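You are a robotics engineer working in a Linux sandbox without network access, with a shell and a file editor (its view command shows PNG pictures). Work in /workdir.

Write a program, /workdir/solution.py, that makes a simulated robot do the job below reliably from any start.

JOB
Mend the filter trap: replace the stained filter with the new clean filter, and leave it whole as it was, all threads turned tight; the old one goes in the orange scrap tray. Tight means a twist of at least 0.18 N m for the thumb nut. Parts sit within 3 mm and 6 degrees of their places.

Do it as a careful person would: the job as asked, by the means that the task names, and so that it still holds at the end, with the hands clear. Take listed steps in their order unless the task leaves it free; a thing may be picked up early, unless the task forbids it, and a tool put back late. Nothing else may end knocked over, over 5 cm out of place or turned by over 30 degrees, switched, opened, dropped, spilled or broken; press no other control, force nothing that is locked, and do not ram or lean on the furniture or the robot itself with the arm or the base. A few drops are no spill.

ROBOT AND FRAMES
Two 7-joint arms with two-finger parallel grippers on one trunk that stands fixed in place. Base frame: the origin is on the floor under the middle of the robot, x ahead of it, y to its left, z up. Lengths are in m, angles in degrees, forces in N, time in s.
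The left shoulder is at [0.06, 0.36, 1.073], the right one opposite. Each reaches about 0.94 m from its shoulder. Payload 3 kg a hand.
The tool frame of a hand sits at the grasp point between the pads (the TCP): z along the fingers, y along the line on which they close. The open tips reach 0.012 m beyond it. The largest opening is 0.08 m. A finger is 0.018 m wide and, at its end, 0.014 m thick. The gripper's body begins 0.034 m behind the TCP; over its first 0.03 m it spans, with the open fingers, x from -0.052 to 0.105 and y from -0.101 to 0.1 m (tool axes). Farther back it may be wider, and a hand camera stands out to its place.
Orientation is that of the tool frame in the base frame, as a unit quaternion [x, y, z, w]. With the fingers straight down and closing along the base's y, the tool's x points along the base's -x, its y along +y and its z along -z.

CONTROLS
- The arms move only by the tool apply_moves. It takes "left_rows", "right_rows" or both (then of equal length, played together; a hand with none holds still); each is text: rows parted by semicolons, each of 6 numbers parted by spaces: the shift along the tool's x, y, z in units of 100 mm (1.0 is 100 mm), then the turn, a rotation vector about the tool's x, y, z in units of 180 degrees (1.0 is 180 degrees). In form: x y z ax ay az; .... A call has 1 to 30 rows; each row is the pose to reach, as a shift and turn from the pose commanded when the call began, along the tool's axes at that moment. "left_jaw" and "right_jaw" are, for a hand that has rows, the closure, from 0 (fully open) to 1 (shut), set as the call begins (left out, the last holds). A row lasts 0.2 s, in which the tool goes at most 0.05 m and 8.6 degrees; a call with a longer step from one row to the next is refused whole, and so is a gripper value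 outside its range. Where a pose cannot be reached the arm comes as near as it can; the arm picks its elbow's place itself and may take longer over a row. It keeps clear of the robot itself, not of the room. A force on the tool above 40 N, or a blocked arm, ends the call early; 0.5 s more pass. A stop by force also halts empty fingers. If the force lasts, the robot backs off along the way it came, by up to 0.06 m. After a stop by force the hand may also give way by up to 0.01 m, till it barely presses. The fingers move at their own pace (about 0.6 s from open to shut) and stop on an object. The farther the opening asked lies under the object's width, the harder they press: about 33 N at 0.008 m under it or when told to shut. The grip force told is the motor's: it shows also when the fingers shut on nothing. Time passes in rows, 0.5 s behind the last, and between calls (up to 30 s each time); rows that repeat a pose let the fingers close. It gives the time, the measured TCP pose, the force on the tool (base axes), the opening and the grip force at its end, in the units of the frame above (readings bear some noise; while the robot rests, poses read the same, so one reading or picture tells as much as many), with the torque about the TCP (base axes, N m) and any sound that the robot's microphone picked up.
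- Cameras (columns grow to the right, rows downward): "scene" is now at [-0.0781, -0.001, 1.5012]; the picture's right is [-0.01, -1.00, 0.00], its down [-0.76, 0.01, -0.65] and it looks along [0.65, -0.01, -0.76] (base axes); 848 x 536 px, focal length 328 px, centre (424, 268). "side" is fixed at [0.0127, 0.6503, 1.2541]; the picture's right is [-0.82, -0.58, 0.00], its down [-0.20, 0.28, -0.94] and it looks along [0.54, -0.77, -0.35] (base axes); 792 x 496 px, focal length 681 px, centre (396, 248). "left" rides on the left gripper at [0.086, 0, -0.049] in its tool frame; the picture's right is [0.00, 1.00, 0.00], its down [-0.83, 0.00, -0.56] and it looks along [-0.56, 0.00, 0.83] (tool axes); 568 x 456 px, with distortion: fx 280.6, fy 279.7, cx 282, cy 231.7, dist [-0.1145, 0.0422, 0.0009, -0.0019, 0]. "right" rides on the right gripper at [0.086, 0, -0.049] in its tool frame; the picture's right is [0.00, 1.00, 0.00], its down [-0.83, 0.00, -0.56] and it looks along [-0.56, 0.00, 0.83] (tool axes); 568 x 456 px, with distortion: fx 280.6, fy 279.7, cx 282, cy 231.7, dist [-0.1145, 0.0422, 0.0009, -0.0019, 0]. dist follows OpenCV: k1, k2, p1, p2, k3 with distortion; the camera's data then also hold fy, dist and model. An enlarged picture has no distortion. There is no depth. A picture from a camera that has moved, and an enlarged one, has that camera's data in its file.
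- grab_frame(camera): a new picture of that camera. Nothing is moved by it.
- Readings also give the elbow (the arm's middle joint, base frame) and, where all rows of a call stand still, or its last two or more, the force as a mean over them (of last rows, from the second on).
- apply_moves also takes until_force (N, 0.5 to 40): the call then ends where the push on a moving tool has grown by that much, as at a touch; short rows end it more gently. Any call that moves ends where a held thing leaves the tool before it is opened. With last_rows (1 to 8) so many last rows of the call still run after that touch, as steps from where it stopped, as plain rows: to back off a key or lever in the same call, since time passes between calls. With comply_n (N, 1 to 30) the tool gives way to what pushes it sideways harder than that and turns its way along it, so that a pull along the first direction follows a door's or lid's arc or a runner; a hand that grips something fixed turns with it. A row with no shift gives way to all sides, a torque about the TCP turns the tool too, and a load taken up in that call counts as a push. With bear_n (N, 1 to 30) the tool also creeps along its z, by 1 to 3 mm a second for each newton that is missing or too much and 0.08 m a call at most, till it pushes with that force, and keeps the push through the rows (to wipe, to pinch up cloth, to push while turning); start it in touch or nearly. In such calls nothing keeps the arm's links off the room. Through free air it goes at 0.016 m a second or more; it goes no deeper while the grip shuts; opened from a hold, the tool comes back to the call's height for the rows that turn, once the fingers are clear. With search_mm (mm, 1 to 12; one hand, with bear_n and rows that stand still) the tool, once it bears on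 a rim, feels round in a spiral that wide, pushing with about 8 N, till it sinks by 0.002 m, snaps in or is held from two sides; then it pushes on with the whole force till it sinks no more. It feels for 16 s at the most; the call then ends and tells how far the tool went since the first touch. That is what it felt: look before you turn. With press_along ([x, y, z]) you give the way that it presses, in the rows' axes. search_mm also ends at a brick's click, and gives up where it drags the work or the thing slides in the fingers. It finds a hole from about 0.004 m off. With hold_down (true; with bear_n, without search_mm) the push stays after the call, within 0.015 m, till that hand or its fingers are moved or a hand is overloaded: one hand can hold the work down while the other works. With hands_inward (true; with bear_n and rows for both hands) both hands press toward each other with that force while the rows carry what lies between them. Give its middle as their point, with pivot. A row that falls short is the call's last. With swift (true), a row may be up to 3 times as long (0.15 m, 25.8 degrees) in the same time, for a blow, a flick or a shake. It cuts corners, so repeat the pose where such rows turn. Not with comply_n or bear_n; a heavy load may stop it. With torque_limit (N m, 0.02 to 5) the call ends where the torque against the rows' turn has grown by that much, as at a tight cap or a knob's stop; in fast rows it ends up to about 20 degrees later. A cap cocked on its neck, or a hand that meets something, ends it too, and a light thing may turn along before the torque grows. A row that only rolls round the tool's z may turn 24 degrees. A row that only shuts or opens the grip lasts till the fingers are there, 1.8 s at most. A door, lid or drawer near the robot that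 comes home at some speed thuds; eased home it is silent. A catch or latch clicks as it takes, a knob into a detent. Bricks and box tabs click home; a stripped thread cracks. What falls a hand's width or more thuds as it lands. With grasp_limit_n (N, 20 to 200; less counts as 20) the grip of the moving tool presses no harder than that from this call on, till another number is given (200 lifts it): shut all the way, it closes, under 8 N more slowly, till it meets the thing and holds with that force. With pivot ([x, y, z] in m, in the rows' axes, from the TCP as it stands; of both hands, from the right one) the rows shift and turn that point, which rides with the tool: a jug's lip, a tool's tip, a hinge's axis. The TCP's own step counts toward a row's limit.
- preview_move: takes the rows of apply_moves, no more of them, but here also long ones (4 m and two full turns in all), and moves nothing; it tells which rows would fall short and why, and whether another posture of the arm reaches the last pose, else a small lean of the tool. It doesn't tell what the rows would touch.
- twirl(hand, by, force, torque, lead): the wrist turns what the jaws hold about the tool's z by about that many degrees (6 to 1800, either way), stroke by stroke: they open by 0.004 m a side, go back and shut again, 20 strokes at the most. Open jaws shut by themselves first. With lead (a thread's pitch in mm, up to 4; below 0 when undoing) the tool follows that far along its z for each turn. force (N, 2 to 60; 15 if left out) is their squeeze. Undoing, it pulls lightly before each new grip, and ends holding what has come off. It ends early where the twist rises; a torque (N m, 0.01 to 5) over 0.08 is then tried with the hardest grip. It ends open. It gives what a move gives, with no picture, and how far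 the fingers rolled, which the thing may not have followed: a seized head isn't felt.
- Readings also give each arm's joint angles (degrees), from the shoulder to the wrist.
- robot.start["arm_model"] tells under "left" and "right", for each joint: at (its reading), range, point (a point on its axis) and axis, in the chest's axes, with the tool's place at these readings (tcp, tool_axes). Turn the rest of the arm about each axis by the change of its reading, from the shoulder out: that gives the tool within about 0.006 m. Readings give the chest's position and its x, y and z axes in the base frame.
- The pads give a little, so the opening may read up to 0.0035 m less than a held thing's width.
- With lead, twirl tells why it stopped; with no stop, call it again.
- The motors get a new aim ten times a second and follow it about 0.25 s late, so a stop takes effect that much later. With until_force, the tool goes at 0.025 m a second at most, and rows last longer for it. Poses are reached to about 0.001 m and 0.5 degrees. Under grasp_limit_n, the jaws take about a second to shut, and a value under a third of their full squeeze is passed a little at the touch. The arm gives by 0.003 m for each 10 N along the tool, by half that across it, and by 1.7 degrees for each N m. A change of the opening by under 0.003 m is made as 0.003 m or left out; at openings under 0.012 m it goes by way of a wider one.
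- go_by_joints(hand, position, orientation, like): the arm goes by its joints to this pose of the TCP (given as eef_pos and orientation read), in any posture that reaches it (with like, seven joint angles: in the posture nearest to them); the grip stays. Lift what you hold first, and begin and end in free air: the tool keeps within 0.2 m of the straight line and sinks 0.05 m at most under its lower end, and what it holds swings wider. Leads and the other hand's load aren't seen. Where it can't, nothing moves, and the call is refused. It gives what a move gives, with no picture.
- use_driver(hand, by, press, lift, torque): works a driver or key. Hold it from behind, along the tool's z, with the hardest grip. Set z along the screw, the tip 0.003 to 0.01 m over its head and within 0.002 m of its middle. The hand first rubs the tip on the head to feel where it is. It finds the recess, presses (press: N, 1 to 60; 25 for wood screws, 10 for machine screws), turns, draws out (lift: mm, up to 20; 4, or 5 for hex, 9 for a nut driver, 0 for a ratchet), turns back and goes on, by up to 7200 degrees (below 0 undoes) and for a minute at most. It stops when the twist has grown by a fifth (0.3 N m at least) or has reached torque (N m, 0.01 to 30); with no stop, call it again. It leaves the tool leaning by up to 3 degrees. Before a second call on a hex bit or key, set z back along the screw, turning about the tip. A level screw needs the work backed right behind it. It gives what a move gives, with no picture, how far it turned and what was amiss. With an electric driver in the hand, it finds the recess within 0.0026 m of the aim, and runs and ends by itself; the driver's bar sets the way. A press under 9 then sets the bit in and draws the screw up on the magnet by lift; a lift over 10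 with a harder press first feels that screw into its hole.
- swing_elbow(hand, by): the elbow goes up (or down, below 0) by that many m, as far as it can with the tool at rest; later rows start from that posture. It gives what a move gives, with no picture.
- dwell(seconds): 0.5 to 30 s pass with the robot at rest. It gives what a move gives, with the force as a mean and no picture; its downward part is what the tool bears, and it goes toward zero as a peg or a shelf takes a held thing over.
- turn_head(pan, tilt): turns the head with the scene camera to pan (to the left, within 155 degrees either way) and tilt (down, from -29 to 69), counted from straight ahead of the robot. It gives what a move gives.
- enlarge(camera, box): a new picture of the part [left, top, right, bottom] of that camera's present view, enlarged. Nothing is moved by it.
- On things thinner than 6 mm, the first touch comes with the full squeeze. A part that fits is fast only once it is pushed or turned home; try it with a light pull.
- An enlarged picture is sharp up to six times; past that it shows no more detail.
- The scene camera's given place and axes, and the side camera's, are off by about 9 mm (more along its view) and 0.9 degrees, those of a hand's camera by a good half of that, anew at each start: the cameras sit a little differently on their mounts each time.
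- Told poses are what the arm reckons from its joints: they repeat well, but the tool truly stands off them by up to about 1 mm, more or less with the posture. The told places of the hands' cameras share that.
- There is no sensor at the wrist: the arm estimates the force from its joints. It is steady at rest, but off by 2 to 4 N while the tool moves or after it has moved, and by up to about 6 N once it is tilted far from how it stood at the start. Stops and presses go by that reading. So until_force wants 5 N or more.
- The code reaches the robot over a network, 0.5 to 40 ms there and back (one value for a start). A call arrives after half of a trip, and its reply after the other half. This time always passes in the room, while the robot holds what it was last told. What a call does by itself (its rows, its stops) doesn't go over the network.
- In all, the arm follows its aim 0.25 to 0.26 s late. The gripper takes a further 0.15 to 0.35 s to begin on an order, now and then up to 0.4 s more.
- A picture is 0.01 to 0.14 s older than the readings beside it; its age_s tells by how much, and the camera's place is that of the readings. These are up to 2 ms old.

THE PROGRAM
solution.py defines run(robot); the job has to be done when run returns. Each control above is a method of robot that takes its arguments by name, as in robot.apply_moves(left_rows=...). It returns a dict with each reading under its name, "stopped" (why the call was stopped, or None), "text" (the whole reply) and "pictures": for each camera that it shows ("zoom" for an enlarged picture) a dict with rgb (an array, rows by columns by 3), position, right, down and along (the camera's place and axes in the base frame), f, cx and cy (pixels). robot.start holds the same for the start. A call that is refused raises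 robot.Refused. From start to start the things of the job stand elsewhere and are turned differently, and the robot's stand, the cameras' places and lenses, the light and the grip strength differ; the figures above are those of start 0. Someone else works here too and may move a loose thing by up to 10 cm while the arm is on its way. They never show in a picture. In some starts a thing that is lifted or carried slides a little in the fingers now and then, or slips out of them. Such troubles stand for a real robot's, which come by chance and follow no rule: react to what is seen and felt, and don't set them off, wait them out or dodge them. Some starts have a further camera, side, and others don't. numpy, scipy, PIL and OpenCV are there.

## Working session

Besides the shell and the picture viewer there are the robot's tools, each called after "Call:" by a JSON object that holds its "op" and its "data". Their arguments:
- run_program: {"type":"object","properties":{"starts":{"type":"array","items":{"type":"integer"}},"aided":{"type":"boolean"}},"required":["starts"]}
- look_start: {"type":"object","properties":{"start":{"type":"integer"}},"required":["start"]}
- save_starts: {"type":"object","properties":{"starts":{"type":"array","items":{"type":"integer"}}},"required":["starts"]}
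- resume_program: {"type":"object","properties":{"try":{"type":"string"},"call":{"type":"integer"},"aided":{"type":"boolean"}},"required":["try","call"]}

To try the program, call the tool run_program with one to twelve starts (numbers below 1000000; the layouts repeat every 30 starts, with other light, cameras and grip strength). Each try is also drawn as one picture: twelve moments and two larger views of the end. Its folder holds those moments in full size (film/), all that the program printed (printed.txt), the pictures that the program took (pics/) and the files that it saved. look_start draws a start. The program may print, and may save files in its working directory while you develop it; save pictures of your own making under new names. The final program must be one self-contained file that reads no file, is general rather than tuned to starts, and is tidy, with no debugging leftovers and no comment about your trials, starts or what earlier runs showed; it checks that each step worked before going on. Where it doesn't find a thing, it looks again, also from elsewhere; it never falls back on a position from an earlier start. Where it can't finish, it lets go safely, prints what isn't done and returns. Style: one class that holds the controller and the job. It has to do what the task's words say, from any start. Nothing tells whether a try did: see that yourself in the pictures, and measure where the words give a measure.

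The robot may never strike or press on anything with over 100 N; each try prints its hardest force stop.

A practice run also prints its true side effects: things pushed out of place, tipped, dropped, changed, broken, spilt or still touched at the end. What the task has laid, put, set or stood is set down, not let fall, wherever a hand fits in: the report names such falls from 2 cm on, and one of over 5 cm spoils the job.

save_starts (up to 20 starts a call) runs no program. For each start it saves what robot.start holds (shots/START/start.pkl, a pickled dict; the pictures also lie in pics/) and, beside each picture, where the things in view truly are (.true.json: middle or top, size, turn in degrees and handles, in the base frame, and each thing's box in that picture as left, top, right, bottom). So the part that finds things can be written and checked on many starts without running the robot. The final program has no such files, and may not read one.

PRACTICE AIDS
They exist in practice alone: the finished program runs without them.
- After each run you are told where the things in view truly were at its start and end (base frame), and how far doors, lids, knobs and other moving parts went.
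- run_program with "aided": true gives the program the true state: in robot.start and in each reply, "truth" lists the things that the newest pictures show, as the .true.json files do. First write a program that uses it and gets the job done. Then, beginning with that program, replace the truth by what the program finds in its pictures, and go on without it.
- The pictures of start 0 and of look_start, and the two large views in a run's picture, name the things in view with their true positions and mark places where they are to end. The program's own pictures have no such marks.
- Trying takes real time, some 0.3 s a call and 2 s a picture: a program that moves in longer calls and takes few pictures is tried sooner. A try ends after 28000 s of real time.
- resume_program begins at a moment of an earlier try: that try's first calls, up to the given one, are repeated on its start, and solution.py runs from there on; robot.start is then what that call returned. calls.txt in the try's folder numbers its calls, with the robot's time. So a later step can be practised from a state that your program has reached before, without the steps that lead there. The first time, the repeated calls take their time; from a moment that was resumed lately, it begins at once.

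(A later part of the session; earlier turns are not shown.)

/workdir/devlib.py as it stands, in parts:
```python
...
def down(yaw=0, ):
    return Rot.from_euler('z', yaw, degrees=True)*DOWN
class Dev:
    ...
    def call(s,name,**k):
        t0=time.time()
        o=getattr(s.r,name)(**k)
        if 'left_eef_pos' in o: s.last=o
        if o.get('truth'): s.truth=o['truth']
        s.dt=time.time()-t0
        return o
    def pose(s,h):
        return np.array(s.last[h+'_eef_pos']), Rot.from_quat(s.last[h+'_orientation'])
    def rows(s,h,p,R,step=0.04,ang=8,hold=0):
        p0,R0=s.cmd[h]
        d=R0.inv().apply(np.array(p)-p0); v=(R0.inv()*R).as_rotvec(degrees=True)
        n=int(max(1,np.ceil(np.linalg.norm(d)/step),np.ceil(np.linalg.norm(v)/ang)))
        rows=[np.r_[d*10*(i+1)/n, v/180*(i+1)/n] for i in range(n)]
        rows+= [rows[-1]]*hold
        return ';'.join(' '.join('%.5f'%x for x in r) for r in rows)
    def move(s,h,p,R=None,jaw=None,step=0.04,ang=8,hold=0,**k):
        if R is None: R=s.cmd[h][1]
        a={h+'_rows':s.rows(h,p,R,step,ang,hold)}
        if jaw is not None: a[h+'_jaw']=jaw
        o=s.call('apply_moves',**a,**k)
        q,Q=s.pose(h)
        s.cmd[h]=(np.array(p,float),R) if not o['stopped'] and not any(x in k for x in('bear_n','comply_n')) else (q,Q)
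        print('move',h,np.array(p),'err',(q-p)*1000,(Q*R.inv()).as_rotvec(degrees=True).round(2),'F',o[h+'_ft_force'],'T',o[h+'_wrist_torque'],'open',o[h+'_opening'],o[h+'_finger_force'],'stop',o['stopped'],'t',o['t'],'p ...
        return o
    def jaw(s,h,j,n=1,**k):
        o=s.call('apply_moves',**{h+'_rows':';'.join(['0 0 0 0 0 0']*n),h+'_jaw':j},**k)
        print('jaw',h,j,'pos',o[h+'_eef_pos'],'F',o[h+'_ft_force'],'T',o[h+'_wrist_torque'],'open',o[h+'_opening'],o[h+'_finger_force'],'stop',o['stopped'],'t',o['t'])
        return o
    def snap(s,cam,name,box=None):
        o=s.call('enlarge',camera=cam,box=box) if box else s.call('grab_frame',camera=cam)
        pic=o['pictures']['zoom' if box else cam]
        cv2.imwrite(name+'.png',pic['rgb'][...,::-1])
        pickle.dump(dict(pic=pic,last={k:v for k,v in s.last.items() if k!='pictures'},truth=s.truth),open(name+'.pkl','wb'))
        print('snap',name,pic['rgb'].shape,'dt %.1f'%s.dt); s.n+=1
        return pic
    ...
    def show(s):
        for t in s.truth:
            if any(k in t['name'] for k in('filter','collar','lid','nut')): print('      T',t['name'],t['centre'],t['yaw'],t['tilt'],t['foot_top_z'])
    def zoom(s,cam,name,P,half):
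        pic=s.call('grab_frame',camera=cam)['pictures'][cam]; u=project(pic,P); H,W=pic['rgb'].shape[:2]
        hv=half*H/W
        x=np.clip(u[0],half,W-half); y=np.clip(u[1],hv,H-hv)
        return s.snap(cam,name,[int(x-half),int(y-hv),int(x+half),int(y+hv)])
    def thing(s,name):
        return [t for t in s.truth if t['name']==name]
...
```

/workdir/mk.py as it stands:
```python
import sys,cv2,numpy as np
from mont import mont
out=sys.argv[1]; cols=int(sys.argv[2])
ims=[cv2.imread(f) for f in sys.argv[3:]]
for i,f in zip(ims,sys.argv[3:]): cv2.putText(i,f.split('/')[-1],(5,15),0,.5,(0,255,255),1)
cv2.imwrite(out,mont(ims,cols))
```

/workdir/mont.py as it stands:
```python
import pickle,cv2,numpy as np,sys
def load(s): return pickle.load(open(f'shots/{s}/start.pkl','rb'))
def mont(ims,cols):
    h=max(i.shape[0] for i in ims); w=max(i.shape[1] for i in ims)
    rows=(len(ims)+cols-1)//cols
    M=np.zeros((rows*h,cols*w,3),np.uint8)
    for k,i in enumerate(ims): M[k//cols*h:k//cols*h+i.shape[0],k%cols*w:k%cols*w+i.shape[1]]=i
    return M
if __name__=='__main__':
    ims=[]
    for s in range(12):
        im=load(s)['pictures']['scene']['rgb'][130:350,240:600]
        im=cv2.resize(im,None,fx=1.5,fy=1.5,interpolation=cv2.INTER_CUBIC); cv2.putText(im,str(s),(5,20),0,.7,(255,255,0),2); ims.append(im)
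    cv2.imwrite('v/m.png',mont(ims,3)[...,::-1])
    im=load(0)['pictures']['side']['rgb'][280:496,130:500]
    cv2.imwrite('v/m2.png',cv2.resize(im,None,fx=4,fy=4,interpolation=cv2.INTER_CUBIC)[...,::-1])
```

```bash
cd /workdir; R=runs/005_start0; grep -v " T [crt][lre]" $R/printed.txt | cut -c1-420 | head -40; python3 mk.py v/m.png 3 $R/d0.png $R/d1.png $R/d2.png $R/d3.png $R/e1.png $R/e3.png
```

```text
move left [0.57  0.1   0.873] err [-0.2 -0.8 -0.1] [0.11 0.   0.23] F [1.1, -0.3, 0.0] T [0.29, 0.12, -0.22] open 0.0254 20.8 stop None t 222.6 pics [] dt 1.0
snap d0 (496, 792, 3) dt 0.7
snap d1 (453, 568, 3) dt 0.6
      T thumb nut [0.57, 0.099, 0.867] -89.0 1 [0.859, 0.876]
      T thumb nut [0.57, 0.0, 0.826] -90.0 0 [0.818, 0.834]
move left [0.57 0.1  0.9 ] err [-0.4 -0.6 -0.4] [0.11 0.11 0.23] F [0.7, -0.4, 0.3] T [0.18, 0.14, -0.48] open 0.0254 20.2 stop None t 223.5 pics [] dt 1.0
move left [0.44 0.15 0.9 ] err [-0.5  0.   0. ] [0.   0.   0.34] F [0.7, -1.7, 0.0] T [0.43, -0.11, -0.35] open 0.0254 20.7 stop None t 225.0 pics [] dt 1.6
move left [0.44  0.15  0.781] err [-0.1 -0.7  0.2] [ 0.11 -0.11  0.23] F [1.0, 1.3, 1.0] T [0.04, 0.13, -0.04] open 0.0254 20.6 stop None t 226.3 pics [] dt 1.6
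move left [0.44  0.15  0.772] err [ 0.7 -0.7  1.2] [0.11 0.   0.23] F [-0.3, -0.7, 3.2] T [0.16, -0.05, 0.01] open 0.0254 19.9 stop stopped in row 10 (left hand): the force on the tool changed by as much as was asked; the commanded pose now lies on the row's line, as far along as the tool got t 228.9 pics [] dt 3.0
jaw left 0.5 pos [0.4406, 0.1493, 0.7732] F [-0.5, -0.9, 3.3] T [0.14, -0.04, -0.01] open 0.0395 0.1 stop None t 230.3
move left [0.44 0.15 0.9 ] err [-0.5  0.5  0.2] [-0.11 -0.11 -0.23] F [-0.5, 0.7, 0.1] T [0.03, -0.06, -0.33] open 0.0395 0.1 stop None t 231.6 pics [] dt 1.0
move left [0.57  0.    0.883] err [-0.9  0.3  0. ] [ 0.11  0.23 -0.23] F [-0.5, -0.4, 0.7] T [0.01, -0.02, -0.22] open 0.0395 0.0 stop None t 233.1 pics [] dt 1.1
move left [0.57  0.    0.833] err [-1.  -0.4  0.8] [-0.11  0.   -0.23] F [0.3, -0.4, 1.6] T [0.19, -0.06, -0.19] open 0.0395 0.1 stop None t 234.5 pics [] dt 1.0
twirl {'by': -1800, 'lead': -1, 'force': 30} {'stopped': None, 't': 296.6, 'left_eef_pos': [0.5697, -0.0005, 0.8358], 'left_orientation': [0.765, -0.644, -0.002, 0.0], 'left_ft_force': [0.8, -0.9, 0.4], 'left_mean force': [0.78, -0.98, 0.36], 'left_wrist_torque': [0.33, -0.02, -0.18], 'left_opening': 0.0394, 'left_finger_force': 0.0, 'left_joint angles': [62.9, 36.4, -29.0, 109.3, 25.8, 41.2, 118.6], 'fingers rolled'
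move left [0.57  0.    0.838] err [ 0.  -0.1  0. ] [ 0.23  0.11 -0.23] F [0.2, 0.7, 0.8] T [0.06, 0.07, -0.14] open 0.0394 0.1 stop None t 299.8 pics [] dt 2.7
twirl {'by': -720, 'lead': -1, 'force': 30} {'stopped': None, 't': 360.4, 'left_eef_pos': [0.5697, -0.0004, 0.8409], 'left_orientation': [-0.001, 1.0, 0.004, -0.006], 'left_ft_force': [0.1, 0.9, 0.9], 'left_mean force': [0.01, 0.97, 0.96], 'left_wrist_torque': [0.13, 0.06, -0.09], 'left_opening': 0.0388, 'left_finger_force': 0.1, 'left_joint angles': [41.7, 31.9, -6.7, 109.9, 5.6, 39.4, 31.7], 'fingers rolled': -720.
move left [ 0.5697 -0.0004  0.9   ] err [0.3 0.4 0. ] [0.   0.23 0.11] F [0.8, 0.8, -0.7] T [0.08, 0.0, -0.22] open 0.0388 0.0 stop None t 361.4 pics [] dt 1.0
move left [0.44 0.22 0.9 ] err [-0.7 -0.3 -0.5] [-0.23  0.11  0.11] F [0.8, -0.1, 1.3] T [0.04, -0.25, -0.25] open 0.0388 0.0 stop None t 363.3 pics [] dt 1.3
move left [0.44  0.22  0.781] err [ 0.  -0.3 -0.2] [0.   0.11 0.11] F [1.7, -0.2, 1.9] T [0.32, 0.14, -0.04] open 0.0388 0.1 stop None t 364.6 pics [] dt 0.8
move left [0.44  0.22  0.772] err [-0.7 -0.4  0.3] [0.   0.   0.11] F [0.6, -0.4, 2.0] T [0.21, 0.03, -0.03] open 0.0388 0.0 stop None t 367.1 pics [] dt 1.4
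jaw left 0.5 pos [0.4393, 0.2197, 0.7723] F [0.8, -0.7, 2.3] T [0.21, 0.01, -0.02] open 0.0388 0.0 stop None t 368.1
move left [0.44 0.22 0.9 ] err [ 0.  -0.2  0. ] [0.   0.   0.11] F [0.2, -0.8, -0.8] T [0.12, 0.07, -0.28] open 0.0388 0.1 stop None t 369.4 pics [] dt 1.1
move left [0.57  0.05  0.893] err [-0.1 -0.8  0. ] [0.23 0.34 0.11] F [1.1, 1.2, 0.9] T [-0.03, 0.16, -0.35] open 0.08 0.1 stop None t 371.1 pics [] dt 1.2
snap d2 (453, 568, 3) dt 0.5
snap d3 (496, 792, 3) dt 0.6
      T thumb nut [0.441, 0.15, 0.768] -89.0 0 [0.76, 0.776]
      T thumb nut [0.57, 0.0, 0.83] 11.0 0 [0.822, 0.838]
move left [0.57  0.05  0.863] err [ 0.3 -0.2 -0.3] [0.11 0.   0.23] F [0.3, -0.6, 0.0] T [0.1, 0.01, -0.12] open 0.0499 0.1 stop None t 372.5 pics [] dt 0.9
move left [0.57  0.05  0.833] err [ 0.  -0.4  0. ] [0.11 0.   0.23] F [0.1, -0.3, 1.5] T [0.37, 0.1, -0.11] open 0.0406 0.1 stop None t 373.7 pics [] dt 0.6
jaw left 1 pos [0.57, 0.0497, 0.833] F [-0.6, 0.5, 3.4] T [0.53, 0.13, -0.04] open 0.0214 33.1 stop None t 374.6
move left [0.57  0.05  0.863] err [ -0.5  -0.1 -24.4] [0.57 0.   0.34] F [-1.5, 0.5, -3.2] T [0.22, 0.01, -0.35] open 0.0214 33.3 stop stopped in row 4 (left hand): the force on the tool changed by as much as was asked; the commanded pose now lies on the row's line, as far along as the tool got t 376.0 pics [] dt 1.7
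snap d4 (453, 568, 3) dt 0.6
snap d5 (496, 792, 3) dt 0.6
      T thumb nut [0.441, 0.15, 0.768] -89.0 0 [0.76, 0.776]
      T thumb nut [0.57, 0.0, 0.83] 11.0 0 [0.822, 0.838]
      T stained filter [0.57, 0.05, 0.799] -90.0 0 [0.79, 0.808]
move left [0.5695 0.0499 0.9   ] err [0.4 1.4 0.4] [-0.57  0.23 -0.34] F [0.4, -1.1, 0.0] T [0.13, -0.22, -0.15] open 0.0 22.5 stop stopped in row 2 (left hand): the held thing left the tool; the commanded pose is now the measured one t 377.2 pics [] dt 1.3
move left [0.44 0.35 0.9 ] err [-0.5 -0.1 -0.2] [-0.11 -0.23 -0.11] F [1.2, -2.3, 0.3] T [0.33, -0.3, -0.19] open 0.0 21.8 stop None t 379.7 pics [] dt 1.6
move left [0.44  0.35  0.789] err [ 0.  -0.1  0.2] [ 0.   -0.23 -0.11] F [-0.1, -0.6, 1.6] T [0.16, -0.06, -0.01] open 0.0 22.5 stop None t 381.0 pics [] dt 1.2
move left [0.44 0.35 0.78] err [ 0.2 -0.3  0. ] [ 0.   -0.23 -0.11] F [0.5, -0.6, 2.8] T [0.25, -0.06, -0.06] open 0.0 22.1 stop None t 383.5 pics [] dt 1.8
```

View /workdir/v/m.png

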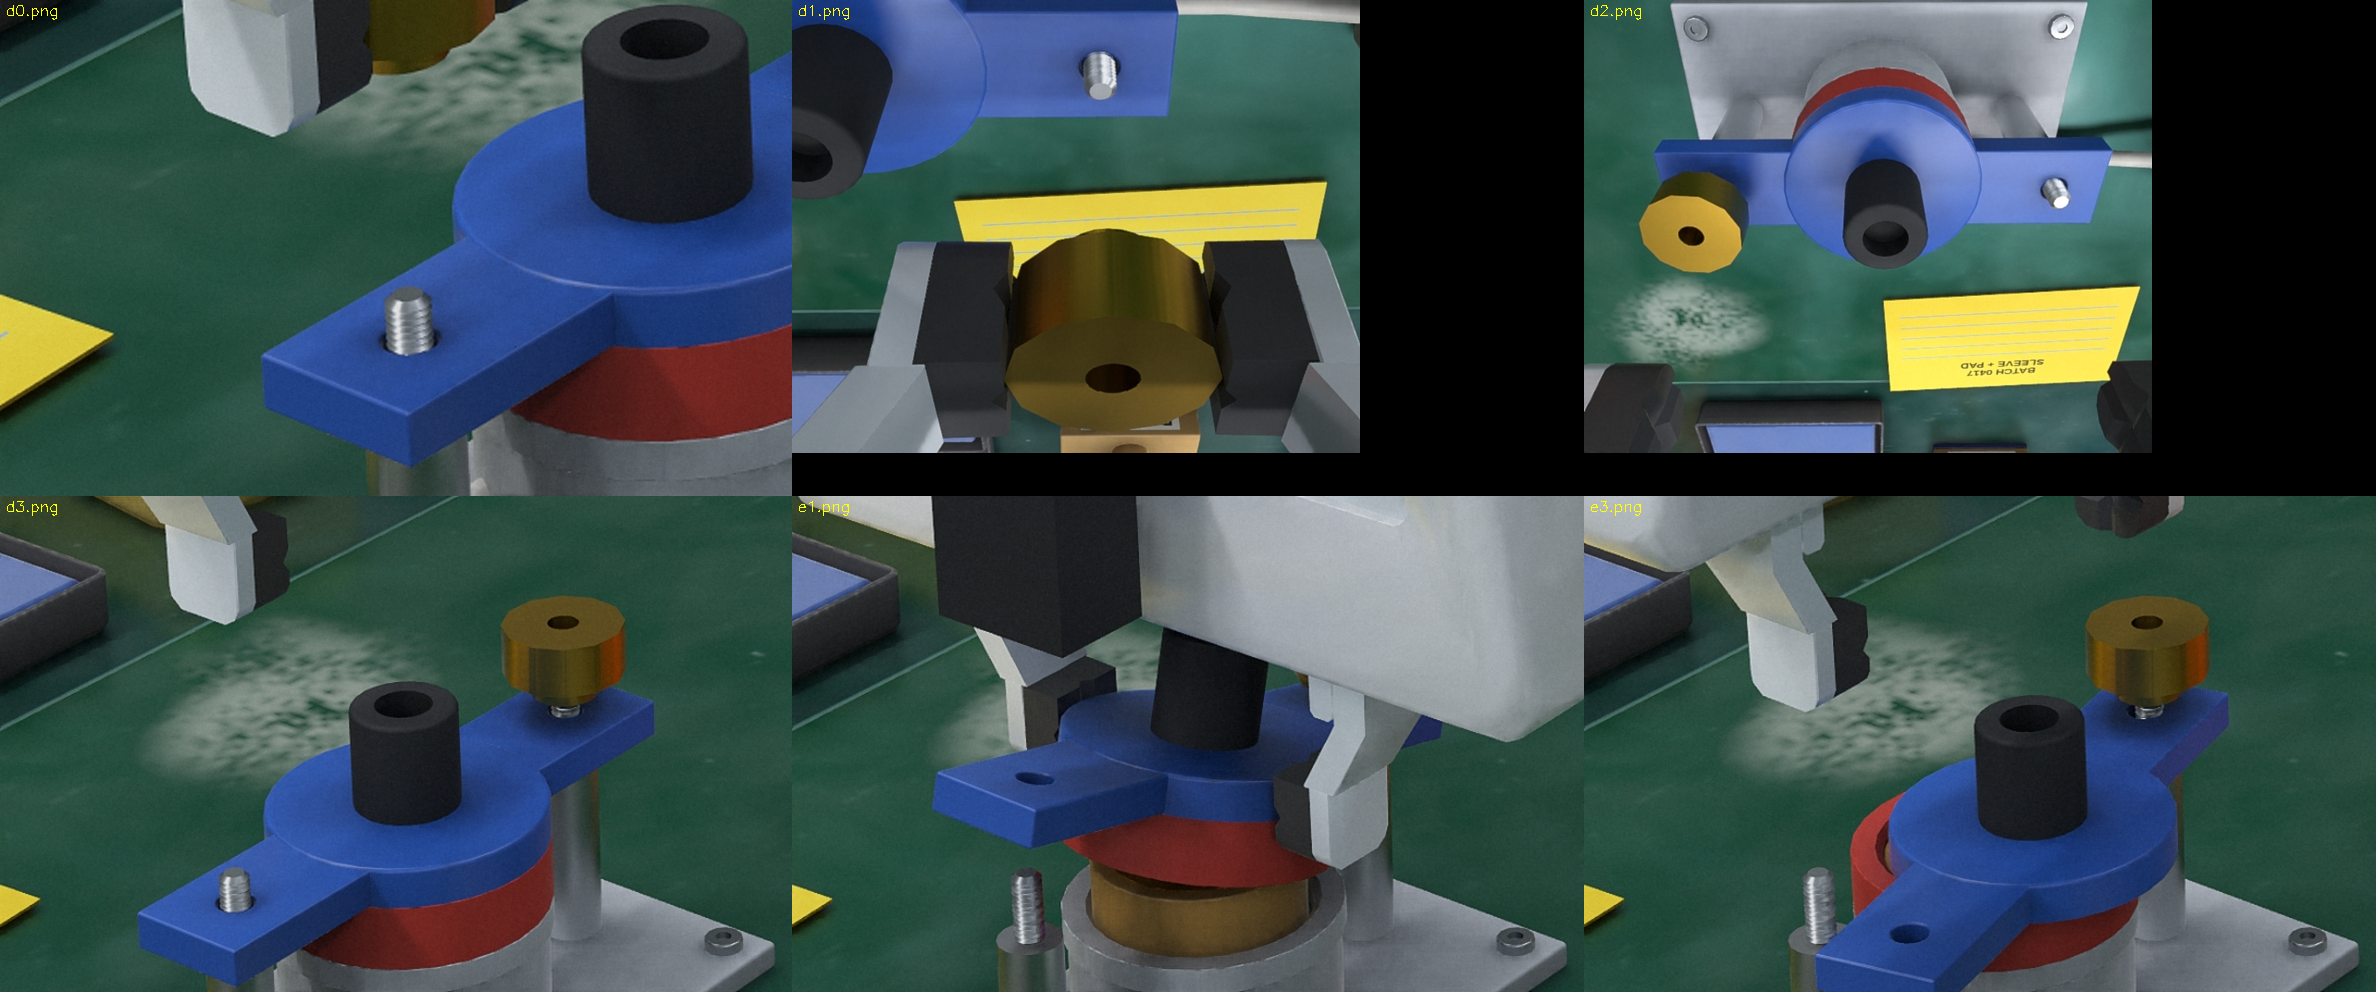

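```bash
cd /workdir; R=runs/005_start0; grep twirl $R/printed.txt | cut -c380-; ls -l --time-style=full-iso $R/*.png $R/solution.py runs/004_start0/*.png runs/004_start0/solution.py | awk '{print $7,$9}' | sort
```

```text
9.3, 25.8, 41.2, 118.6], 'fingers rolled': -820.0, 'strokes': 6}
5.6, 39.4, 31.7], 'fingers rolled': -720.0, 'strokes': 6}
00:00:00.000000000 runs/004_start0/film.png
00:00:00.000000000 runs/005_start0/film.png
05:08:01.398006422 runs/004_start0/solution.py
05:08:06.952320930 runs/004_start0/b0.png
05:08:09.292321042 runs/004_start0/b1.png
05:08:49.712322974 runs/004_start0/c0.png
05:09:29.436324873 runs/004_start0/c1.png
05:10:01.012326383 runs/004_start0/c2.png
05:10:36.636328086 runs/004_start0/c3.png
05:11:18.228330074 runs/004_start0/c4.png
05:12:12.348332662 runs/004_start0/c5.png
05:13:22.998921024 runs/005_start0/solution.py
05:16:17.560344384 runs/005_start0/d0.png
05:16:18.816344444 runs/005_start0/d1.png
05:18:39.628351176 runs/005_start0/d2.png
05:18:40.832351233 runs/005_start0/d3.png
05:18:45.956351478 runs/005_start0/d4.png
05:18:47.220351539 runs/005_start0/d5.png
05:18:59.508352126 runs/005_start0/d6.png
05:19:00.776352187 runs/005_start0/d7.png
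05:19:13.592352800 runs/005_start0/d8.png
05:19:14.680352852 runs/005_start0/d9.png
05:19:19.236353069 runs/005_start0/e0.png
05:19:20.392353125 runs/005_start0/e1.png
05:19:31.152353639 runs/005_start0/e2.png
05:19:32.184353688 runs/005_start0/e3.png
05:19:32.820353719 runs/005_start0/e4.png
```

```bash
cd /workdir; python3 - <<'E'
s=open('devlib.py').read()
s=s.replace("    def thing(s,name):","""    def roll(s,h,by,dz=0,jaw=None,step=23.5,tail=0,**k):
        n=int(np.ceil(abs(by)/step)); rows=[[0]*6] if jaw is not None else []
        rows+=[[0,0,dz*10*(i+1)/n,0,0,by/180*(i+1)/n] for i in range(n)]
        rows+=[rows[-1]]*tail
        a={h+'_rows':';'.join(' '.join('%.5f'%x for x in r) for r in rows)}
        if jaw is not None: a[h+'_jaw']=jaw
        o=s.call('apply_moves',**a,**k)
        p,R=s.cmd[h]; p=p+R.apply([0,0,dz]); R=R*Rot.from_rotvec([0,0,by],degrees=True)
        q,Q=s.pose(h)
        s.cmd[h]=(p,R) if not o['stopped'] else (q,Q)
        print('roll',by,dz,jaw,'pos',q,'err',(q-p)*1000,(Q*R.inv()).as_rotvec(degrees=True).round(2),'F',o[h+'_ft_force'],'T',o[h+'_wrist_torque'],'open',o[h+'_opening'],o[h+'_finger_force'],'q',o[h+'_joint angles'],'stop',o['stopped'],'t',o['t'],'dt %.1f'%s.dt)
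        return o
    def thing(s,name):""",1)
s=s.replace(",'pics',list(o.get('pictures',{}))","")
open('devlib.py','w').write(s)
E
cat > exp.py <<'E'
def run(robot):
    d=Dev(robot); L='left'; D=down(0)
    c=np.array([0.57,0.05,0.833])
    def put(xy,z,jaw,R=D):
        p=d.cmd[L][0]
        d.move(L,[p[0],p[1],0.88])
        d.move(L,[xy[0],xy[1],0.88],R)
        d.move(L,[xy[0],xy[1],z+0.004],R,hold=1)
        d.move(L,[xy[0],xy[1],z-0.003],R,step=0.001,until_force=6)
        d.jaw(L,jaw,n=1)
        d.move(L,[xy[0],xy[1],0.88],R)
    for sgn,xy in((1,(0.44,0.15)),(-1,(0.44,0.22))):
        n=c+[0,0.05*sgn,0]
        d.move(L,n+[0,0,0.04],D,jaw=0.55)
        d.move(L,n,D,step=0.02,hold=1)
        d.roll(L,200)
        for i in range(10):
            o=d.roll(L,-270,-0.00075-0.002,jaw=1,tail=1,grasp_limit_n=30)
            if o[L+'_eef_pos'][2]>d.cmd[L][0][2]-0.001 and i>5: break
            d.roll(L,270,0.002,jaw=0.55)
        d.zoom('side','n%d'%sgn,n,40); d.show()
        put(xy,0.775,0.5)
    d.move(L,c+[0,0,0.06],D,jaw=0)
    d.zoom(L,'d2',c,150); d.zoom('side','d3',c,60); d.show()
    d.move(L,c+[0,0,0.03],D,jaw=0.5)
    d.move(L,c+[0,0,0.0],D,step=0.02,hold=1)
    d.jaw(L,1,grasp_limit_n=30)
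    d.zoom(L,'d4a',c,250)
    d.move(L,c+[0,0,0.03],D,step=0.005,until_force=15)
    d.zoom(L,'d4',c,250); d.zoom('side','d5',c,60); d.show()
    put((0.44,0.35),0.783,0.5)
    d.move(L,c+[0,0,0.04],D,jaw=0)
    d.zoom(L,'d6',c-[0,0,0.03],150); d.zoom('side','d7',c,60); d.show()
    R=down(-90)
    d.move(L,c+[0,0,0.04],R,jaw=0)
    d.move(L,[0.57,0.05,0.810],R,step=0.02,hold=1)
    d.jaw(L,1,grasp_limit_n=20)
    d.zoom(L,'d8',c-[0,0,0.03],200); d.zoom('side','d9',c,60); d.show()
    d.move(L,[0.57,0.05,0.85],R,step=0.005,until_force=15)
    d.zoom(L,'e0',c,250); d.zoom('side','e1',c,60); d.show()
    put((0.62,-0.10),0.774,0,R)
    d.move(L,c+[0,0,0.04],D,jaw=0)
    d.zoom(L,'e2',c-[0,0,0.03],150); d.zoom('side','e3',c,60); d.show()
    d.move(L,c+[0,0,0.04],R,jaw=0.2)
    d.move(L,[0.57,0.05,0.810],R,step=0.02,hold=1)
    d.jaw(L,1,grasp_limit_n=20)
    d.zoom(L,'e4',c-[0,0,0.03],200)
    d.move(L,[0.57,0.05,0.85],R,step=0.005,until_force=15)
    d.zoom(L,'e5',c,250)
    put((0.488,-0.13),0.784,0.3,R)
    d.move(L,c+[0,0,0.04],D,jaw=0)
    d.zoom(L,'e6',c-[0,0,0.03],150); d.zoom('side','e7',c,60); d.show()
    d.snap('scene','e8')
E
cat devlib.py exp.py > solution.py
```

```text
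(no output)
```

Call:
{"op": "run_program", "data": {"starts": [0], "aided": true}}

```text
start 0: the program ran to its end; ended at 205 s after 121 calls; force stops 0; side effects: none; picture: runs/006_start0/film.png
truly, at the start (base frame, m): clean filter middle [0.47, 0.057, 0.769], turned -167.0 degrees; red collar middle [0.57, 0.05, 0.803], turned -90.0 degrees; trap lid middle [0.57, 0.05, 0.825], turned -90.0 degrees; thumb nut middle [0.57, 0.1, 0.826], turned -90.0 degrees; thumb nut middle [0.57, 0.0, 0.826], turned -90.0 degrees; orange scrap tray top [0.488, -0.13, 0.764], turned 81.0 degrees; bench scale tare button middle [0.674, 0.265, 0.779], slid to -0.0 (shut 0.0, open 0.002); bench scale middle [0.76, 0.32, 0.769], turned -90.0 degrees; scrap tray middle [0.488, -0.13, 0.774], turned 81.0 degrees; cleaning spray trigger middle [0.99, -0.179, 0.94], turned to -0.0 degrees (shut 0.0, open 20.0); batch card middle [0.71, 0.12, 0.761], turned -86.0 degrees; sponge middle [0.83, -0.14, 0.776]; vaporiser core middle [0.708, 0.513, 0.772], turned -86.0 degrees
truly, at the end (base frame, m): clean filter middle [0.47, 0.057, 0.769], turned -167.0 degrees; red collar middle [0.622, -0.1, 0.767], turned -90.0 degrees; trap lid middle [0.44, 0.35, 0.775], turned -90.0 degrees; thumb nut middle [0.44, 0.15, 0.768], turned -158.0 degrees; thumb nut middle [0.44, 0.22, 0.768], turned -157.0 degrees; stained filter middle [0.488, -0.13, 0.773], turned -90.0 degrees; orange scrap tray top [0.488, -0.13, 0.764], turned 81.0 degrees; batch card middle [0.71, 0.12, 0.761], turned -86.0 degrees; scrap tray middle [0.488, -0.13, 0.774], turned 81.0 degrees; bench scale tare button middle [0.674, 0.265, 0.779], slid to -0.0 (shut 0.0, open 0.002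); ink pad middle [0.835, 0.0, 0.768], turned -90.0 degrees; rubber stamp middle [0.83, 0.12, 0.799], turned -90.0 degrees; sponge middle [0.83, -0.14, 0.776]; bench scale middle [0.76, 0.32, 0.769], turned -90.0 degrees; cleaning spray trigger middle [0.99, -0.179, 0.94], turned to -0.0 degrees (shut 0.0, open 20.0); bench brush middle [0.99, 0.085, 0.786], turned -90.0 degrees
truly, parts that move: bench scale tare button slides from 0 (shut) to 2 (open) mm: -0 at the start, -0 to -0 on the way, -0 at the end; cleaning spray trigger turns from 0 (shut) to 20 (open) degrees: -0 at the start, -0 to -0 on the way, -0 at the end
0.0 0 [0.76, 0.79]
      T thumb nut [0.44, 0.15, 0.768] -158.0 0 [0.76, 0.776]
      T thumb nut [0.44, 0.22, 0.768] -157.0 0 [0.76, 0.776]
      T stained filter [0.571, 0.05, 0.799] -90.0 0 [0.79, 0.808]
move left [0.57  0.05  0.873] err [ 0.  -0.3 -0.1] [ 0.24 -0.08 -0.16] F [-0.6, 0.7, 1.5] T [0.13, -0.1, -0.3] open 0.0642 0.0 stop None t 187.7 dt 1.7
move left [0.57 0.05 0.81] err [-0.3 -0.1  0.2] [ 0.24 -0.08 -0.16] F [1.2, 0.6, 1.4] T [-0.04, 0.17, 0.1] open 0.0642 0.0 stop None t 189.2 dt 1.5
jaw left 1 pos [0.5698, 0.05, 0.8104] F [1.3, 0.5, 1.4] T [-0.02, 0.17, 0.09] open 0.0427 18.3 stop None t 191.1
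snap e4 (453, 568, 3) dt 0.5
move left [0.57 0.05 0.85] err [-0.3 -0.6  0.1] [ 0.24 -0.08 -0.16] F [-0.4, 0.5, -0.1] T [0.19, -0.13, -0.41] open 0.0427 18.9 stop None t 193.3 dt 2.1
snap e5 (453, 568, 3) dt 0.4
move left [0.57 0.05 0.88] err [-0.3 -0.3  0.1] [ 0.32  0.   -0.  ] F [0.7, 0.9, 0.3] T [0.07, -0.14, -0.15] open 0.0426 18.4 stop None t 194.1 dt 0.9
move left [ 0.488 -0.13   0.88 ] err [-0.3  0.  -0.8] [ 0.41 -0.08 -0.  ] F [-0.2, -0.3, 2.4] T [0.1, -0.09, -0.3] open 0.0426 18.2 stop None t 195.7 dt 1.7
move left [ 0.488 -0.13   0.788] err [-0.3  0.2 -0.5] [ 0.32 -0.16 -0.16] F [0.3, 0.0, 1.5] T [0.05, -0.2, -0.14] open 0.0426 18.4 stop None t 197.0 dt 2.0
move left [ 0.488 -0.13   0.781] err [-0.1 -0.3  3.4] [ 0.32 -0.16 -0.16] F [0.2, 0.0, 2.0] T [0.02, -0.24, -0.03] open 0.0426 18.5 stop stopped in row 8 (left hand): the force on the tool changed by as much as was asked; the commanded pose now lies on the row's line, as far along as the tool got t 199.3 dt 2.0
jaw left 0.3 pos [0.4879, -0.1303, 0.7843] F [0.1, -0.1, 1.6] T [0.02, -0.26, -0.04] open 0.0556 0.1 stop None t 200.4
move left [ 0.488 -0.13   0.88 ] err [-0.2  0.5 -0.5] [-0.41  0.24 -0.16] F [0.6, -0.8, 1.8] T [0.26, 0.04, -0.18] open 0.0556 0.0 stop None t 201.7 dt 1.5
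move left [0.57  0.05  0.873] err [-0.7  0.5 -0.7] [-0.11  0.    0.11] F [-0.1, -1.9, 1.3] T [0.34, -0.21, -0.37] open 0.0796 0.0 stop None t 204.6 dt 2.4
snap e6 (453, 568, 3) dt 0.6
snap e7 (496, 792, 3) dt 0.5
      T clean filter [0.47, 0.057, 0.769] -167.0 0 [0.76, 0.778]
      T red collar [0.622, -0.1, 0.767] -90.0 0 [0.76, 0.774]
      T trap lid [0.44, 0.35, 0.775] -90.0 0 [0.76, 0.79]
      T thumb nut [0.44, 0.15, 0.768] -158.0 0 [0.76, 0.776]
      T thumb nut [0.44, 0.22, 0.768] -157.0 0 [0.76, 0.776]
      T stained filter [0.488, -0.13, 0.773] -90.0 0 [0.764, 0.782]
snap e8 (536, 848, 3) dt 0.6
```

```bash
cd /workdir; R=runs/006_start0; grep roll $R/printed.txt | cut -c1-260 | head -19; tail -3 $R/calls.txt; python3 mk.py v/m.png 4 $R/d4a.png $R/d4.png $R/d6.png $R/d8.png $R/e0.png $R/e2.png $R/e4.png $R/e6.png;  python3 mk.py v/m2.png 2 $R/d5.png $R/d7.png $R/e3.png $R/e7.png
```

```text
roll 200 0 None pos [0.5698 0.0999 0.8334] err [-0.2 -0.1  0.4] [-0.04 -0.23 -0.62] F [-1.3, -1.4, 0.5] T [0.42, -0.25, -0.16] open 0.0361 0.1 q [-19.7, 37.0, 46.5, 120.0, -42.2, 40.6, -145.7] stop None t 5.8 dt 2.2
roll -270 -0.00275 1 pos [0.5701 0.1002 0.8342] err [ 0.1   0.2  -1.55] [0.09 0.07 0.05] F [-0.9, -1.1, -2.3] T [0.33, -0.07, -0.31] open 0.0236 33.1 q [29.1, 25.5, -2.0, 122.4, 1.5, 32.2, 96.1] stop None t 9.6 dt 7.9
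roll 270 0.002 0.55 pos [0.5701 0.1    0.8344] err [0.1  0.   0.65] [ 0.23 -0.04 -0.15] F [0.4, -0.1, 0.2] T [0.14, -0.11, -0.2] open 0.0356 0.1 q [-19.3, 36.8, 46.3, 119.7, -41.7, 41.1, -145.5] stop None t 13.7 dt 5.7
roll -270 -0.00275 1 pos [0.5698 0.0997 0.8352] err [-0.2 -0.3 -1.3] [ 0.07 -0.09  0.21] F [0.6, -1.5, -4.3] T [0.23, 0.05, -0.11] open 0.0238 33.1 q [30.4, 25.4, -3.2, 122.4, 2.4, 32.2, 95.7] stop None t 17.4 dt 7.8
roll 270 0.002 0.55 pos [0.5703 0.0995 0.8353] err [ 0.3 -0.5  0.8] [-0.15 -0.21 -0.62] F [0.5, -0.6, 1.9] T [0.13, -0.11, -0.13] open 0.0358 0.0 q [-17.9, 35.7, 44.6, 120.1, -39.7, 39.6, -147.3] stop None t 21.4 dt 4.8
roll -270 -0.00275 1 pos [0.5697 0.0993 0.8356] err [-0.3  -0.7  -1.65] [0.03 0.16 0.3 ] F [-0.2, -5.0, -4.0] T [0.24, -0.03, -0.42] open 0.0236 32.9 q [32.0, 25.5, -4.8, 122.3, 3.8, 32.6, 94.7] stop None t 25.1 dt 9.0
roll 270 0.002 0.55 pos [0.5698 0.1001 0.8356] err [-0.2   0.1   0.35] [-0.06 -0.34 -0.39] F [1.1, 0.6, 0.6] T [0.16, -0.07, -0.21] open 0.0356 0.0 q [-16.7, 34.7, 43.3, 120.5, -38.3, 39.0, -147.9] stop None t 29.5 dt 5.2
roll -270 -0.00275 1 pos [0.5702 0.1001 0.8362] err [ 0.2  0.1 -1.8] [0.09 0.07 0.05] F [-0.2, -1.7, -2.4] T [0.27, -0.16, -0.1] open 0.0236 33.0 q [33.1, 25.4, -5.9, 122.3, 4.6, 32.5, 94.0] stop None t 33.2 dt 7.3
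roll 270 0.002 0.55 pos [0.5701 0.1004 0.836 ] err [ 0.1  0.4 -0. ] [-0.15 -0.21 -0.62] F [-1.0, -0.6, 1.3] T [0.34, -0.32, -0.2] open 0.0356 0.1 q [-17.2, 34.9, 43.8, 120.5, -38.7, 39.2, -147.9] stop None t 36.7 dt 3.1
roll -270 -0.00275 1 pos [0.5702 0.0999 0.8366] err [ 0.2  -0.1  -2.15] [ 0.19  0.13 -0.11] F [-0.2, -0.8, -2.6] T [0.3, -0.05, -0.08] open 0.0236 33.0 q [32.5, 25.3, -5.3, 122.3, 4.1, 32.8, 94.1] stop None t 40.5 dt 6.8
roll 270 0.002 0.55 pos [0.5697 0.1001 0.8376] err [-0.3   0.1   0.85] [-0.04 -0.23 -0.73] F [-0.4, -0.6, 1.9] T [0.11, -0.19, -0.26] open 0.0356 0.1 q [-16.2, 34.2, 42.9, 120.5, -37.4, 39.0, -148.7] stop None t 43.8 dt 2.0
roll -270 -0.00275 1 pos [0.5701 0.1    0.8381] err [ 0.1  0.  -1.4] [0.09 0.07 0.05] F [-0.3, -2.8, -4.0] T [0.46, -0.07, -0.23] open 0.0236 32.9 q [33.3, 25.2, -6.2, 122.3, 4.9, 32.9, 93.7] stop None t 47.5 dt 6.5
roll 270 0.002 0.55 pos [0.5697 0.0997 0.8381] err [-0.3 -0.3  0.6] [-0.09  0.13 -0.39] F [0.5, 0.8, 1.0] T [0.06, -0.04, -0.2] open 0.0356 0.1 q [-15.6, 33.9, 42.3, 120.4, -36.3, 39.1, -149.3] stop None t 51.5 dt 3.2
roll -270 -0.00275 1 pos [0.57   0.0999 0.8386] err [ 0.   -0.1  -1.65] [ 0.25  0.04 -0.04] F [-1.2, -1.5, -1.4] T [0.07, -0.32, -0.1] open 0.0236 33.0 q [34.1, 25.1, -6.8, 122.3, 5.1, 32.9, 93.6] stop None t 55.0 dt 8.7
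roll 270 0.002 0.55 pos [0.5697 0.1    0.839 ] err [-0.3   0.    0.75] [-0.04 -0.23 -0.51] F [1.2, 1.0, 0.3] T [0.16, 0.19, -0.32] open 0.0356 0.0 q [-15.0, 33.3, 41.7, 120.7, -35.9, 38.6, -149.4] stop None t 58.5 dt 4.2
roll -270 -0.00275 1 pos [0.57   0.0998 0.8412] err [ 0.  -0.2  0.2] [-0.29  0.22  0.05] F [-0.2, -0.4, 1.3] T [0.3, 0.01, -0.31] open 0.0238 33.2 q [34.0, 24.8, -6.8, 122.4, 5.8, 33.1, 93.1] stop None t 62.3 dt 7.6
roll 200 0 None pos [0.5711 0.0003 0.8331] err [1.1 0.3 0.1] [ 0.07 -0.25 -0.39] F [-0.1, 0.9, 0.3] T [-0.02, -0.06, -0.24] open 0.0356 0.1 q [-2.1, 40.9, 39.6, 108.5, -37.1, 43.9, -142.0] stop None t 76.3 dt 2.3
roll -270 -0.00275 1 pos [ 0.57   -0.0004  0.8338] err [ 0.   -0.4  -1.95] [0.09 0.07 0.46] F [-4.7, -5.2, -3.1] T [0.25, -0.26, -0.27] open 0.0236 32.6 q [44.7, 32.7, -9.7, 110.3, 8.6, 37.8, 100.1] stop None t 80.1 dt 10.5
roll 270 0.002 0.55 pos [0.5708 0.0003 0.8339] err [0.8  0.3  0.15] [ 0.25  0.07 -0.04] F [-1.0, -0.6, 0.4] T [0.26, -0.21, -0.2] open 0.0356 0.0 q [-2.2, 41.0, 39.8, 108.2, -37.1, 44.6, -141.8] stop None t 84.3 dt 4.9
119 204.7 s grab_frame
120 204.8 s enlarge
121 204.8 s grab_frame
```

View /workdir/v/m.png

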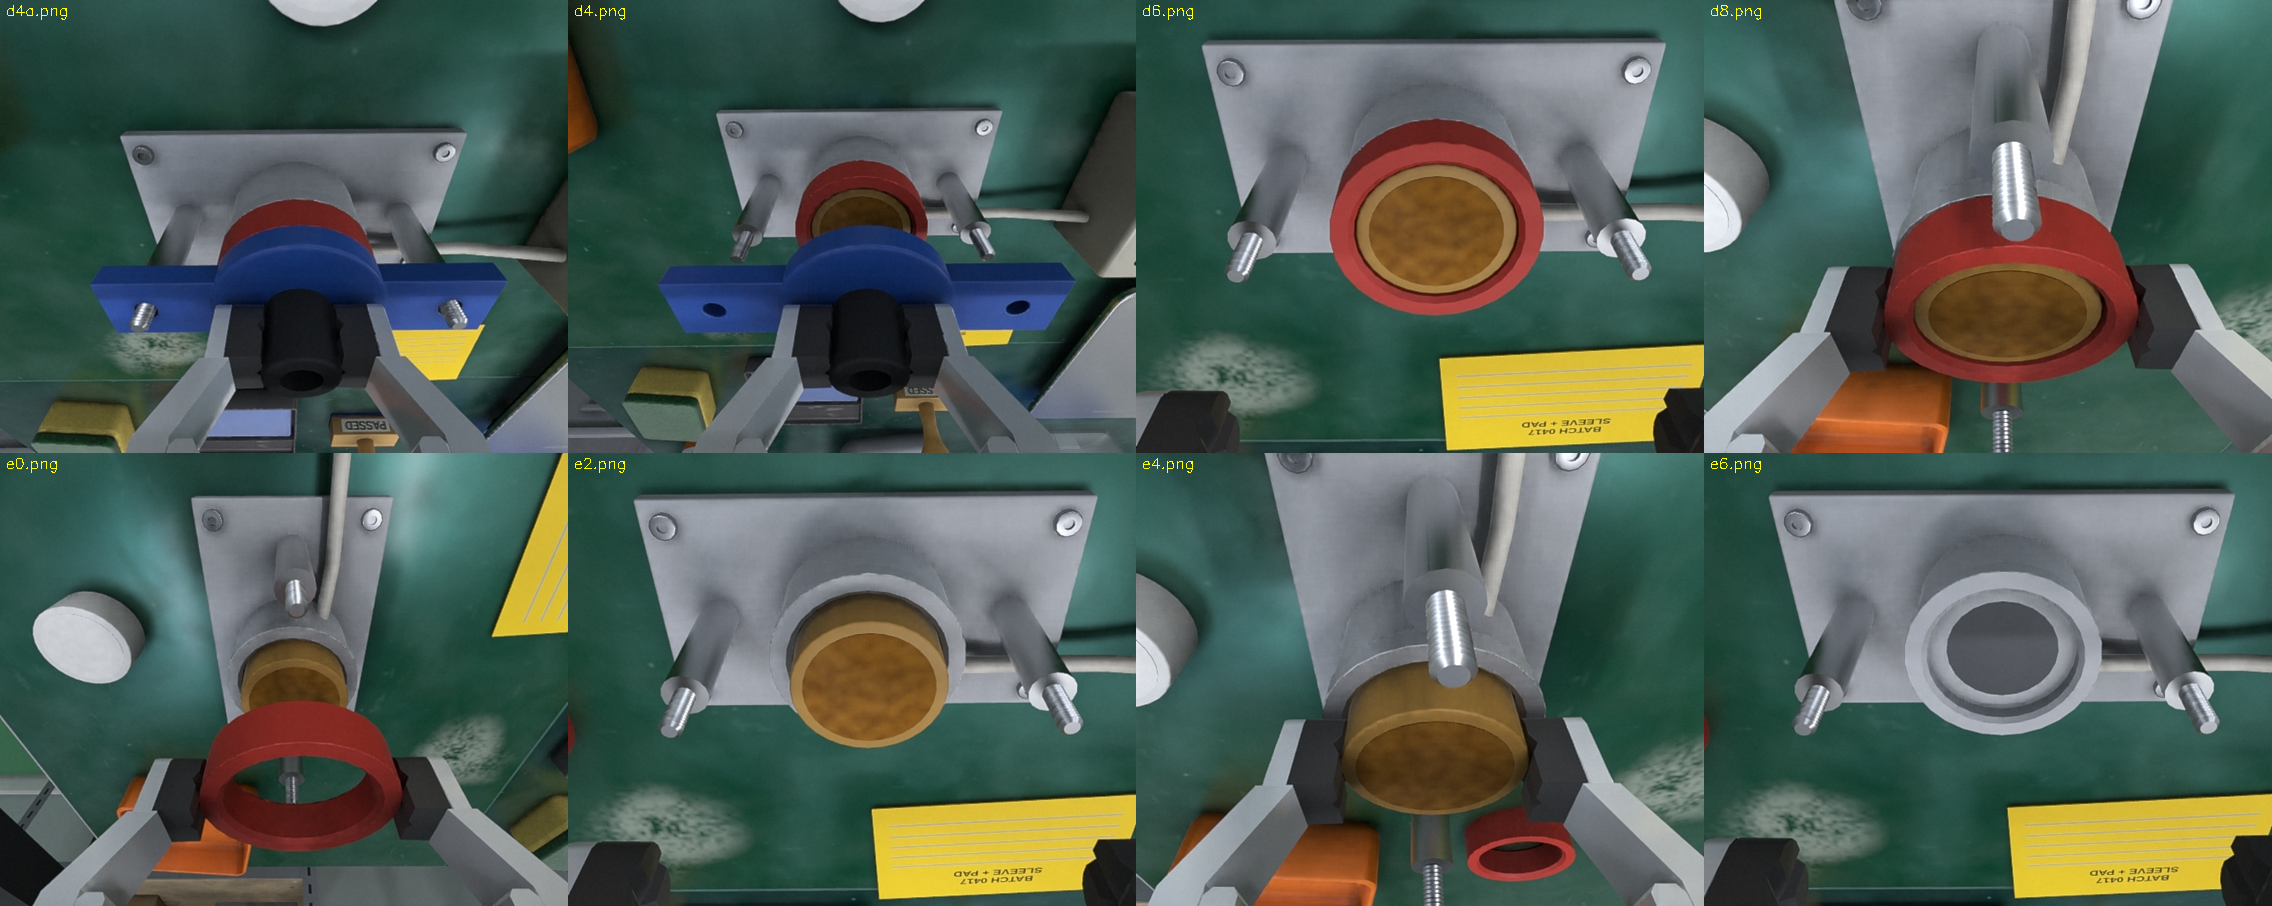

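View /workdir/v/m2.png

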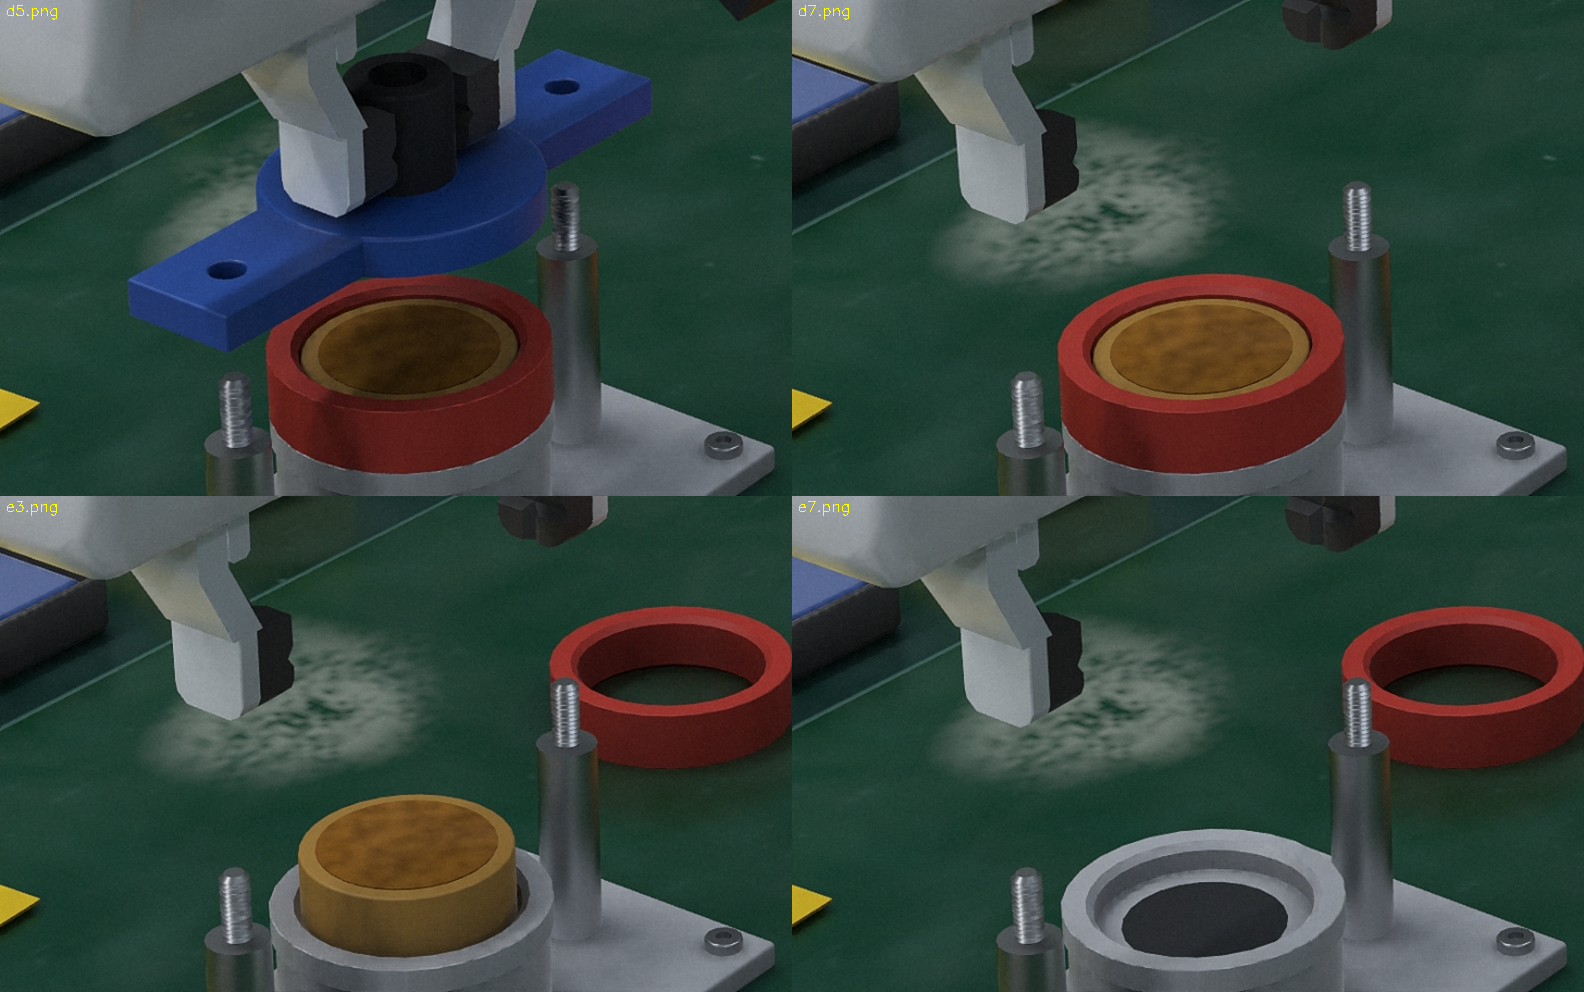

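```bash
cd /workdir; cat > exp.py <<'E'
def run(robot):
    d=Dev(robot); L='left'; D=down(0)
    c=np.array([0.57,0.05,0.833])
    def get(xy,z,jaw,R,name,f=20):
        d.move(L,[xy[0],xy[1],0.88],R,jaw=jaw)
        d.move(L,[xy[0],xy[1],z+0.04],R)
        d.zoom(L,name+'a',[xy[0],xy[1],z],200)
        d.move(L,[xy[0],xy[1],z],R,step=0.02,hold=1)
        d.jaw(L,1,grasp_limit_n=f)
        d.move(L,[xy[0],xy[1],0.88],R)
        d.zoom(L,name+'b',[xy[0],xy[1],0.88],200)
    def put(xy,z,jaw,R,up=0.02):
        d.move(L,[xy[0],xy[1],0.88],R)
        d.move(L,[xy[0],xy[1],z+up],R,hold=1)
        d.move(L,[xy[0],xy[1],z-0.003],R,step=0.002,until_force=6)
        if jaw is not None:
            d.jaw(L,jaw,n=1)
            d.move(L,[xy[0],xy[1],0.88],R)
    R=down(-90)
    get((0.47,0.057),0.780,0.2,R,'f')
    put(c,0.810,0.3,R,0.01)
    d.zoom(L,'f1',c-[0,0,0.03],150); d.show()
    get((0.622,-0.1),0.774,0,R,'c')
    put(c,0.810,0.1,R,0.016)
    d.zoom(L,'c1',c-[0,0,0.03],150); d.show()
    get((0.44,0.35),0.783,0.4,D,'l',30)
    put(c,0.833,0.5,D,0.02)
    d.zoom(L,'l1',c-[0,0,0.03],150); d.show()
    n=c+[0,0.05,0]
    get((0.44,0.15),0.775,0.4,down(0),'n',30)
    put(n,0.835,None,down(0),0.012)
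    d.zoom('side','n1',n,40); d.show()
    d.roll(L,-60)
    d.zoom('side','n2',n,40); d.show()
    d.roll(L,270,0.00075,jaw=1,tail=1)
    d.zoom('side','n3',n,40); d.show()
    p=d.cmd[L][0]
    d.move(L,p+[0,0,0.004],hold=1)
    d.zoom('side','n4',n,40); d.show()
E
cat devlib.py exp.py > solution.py
```

```text
(no output)
```

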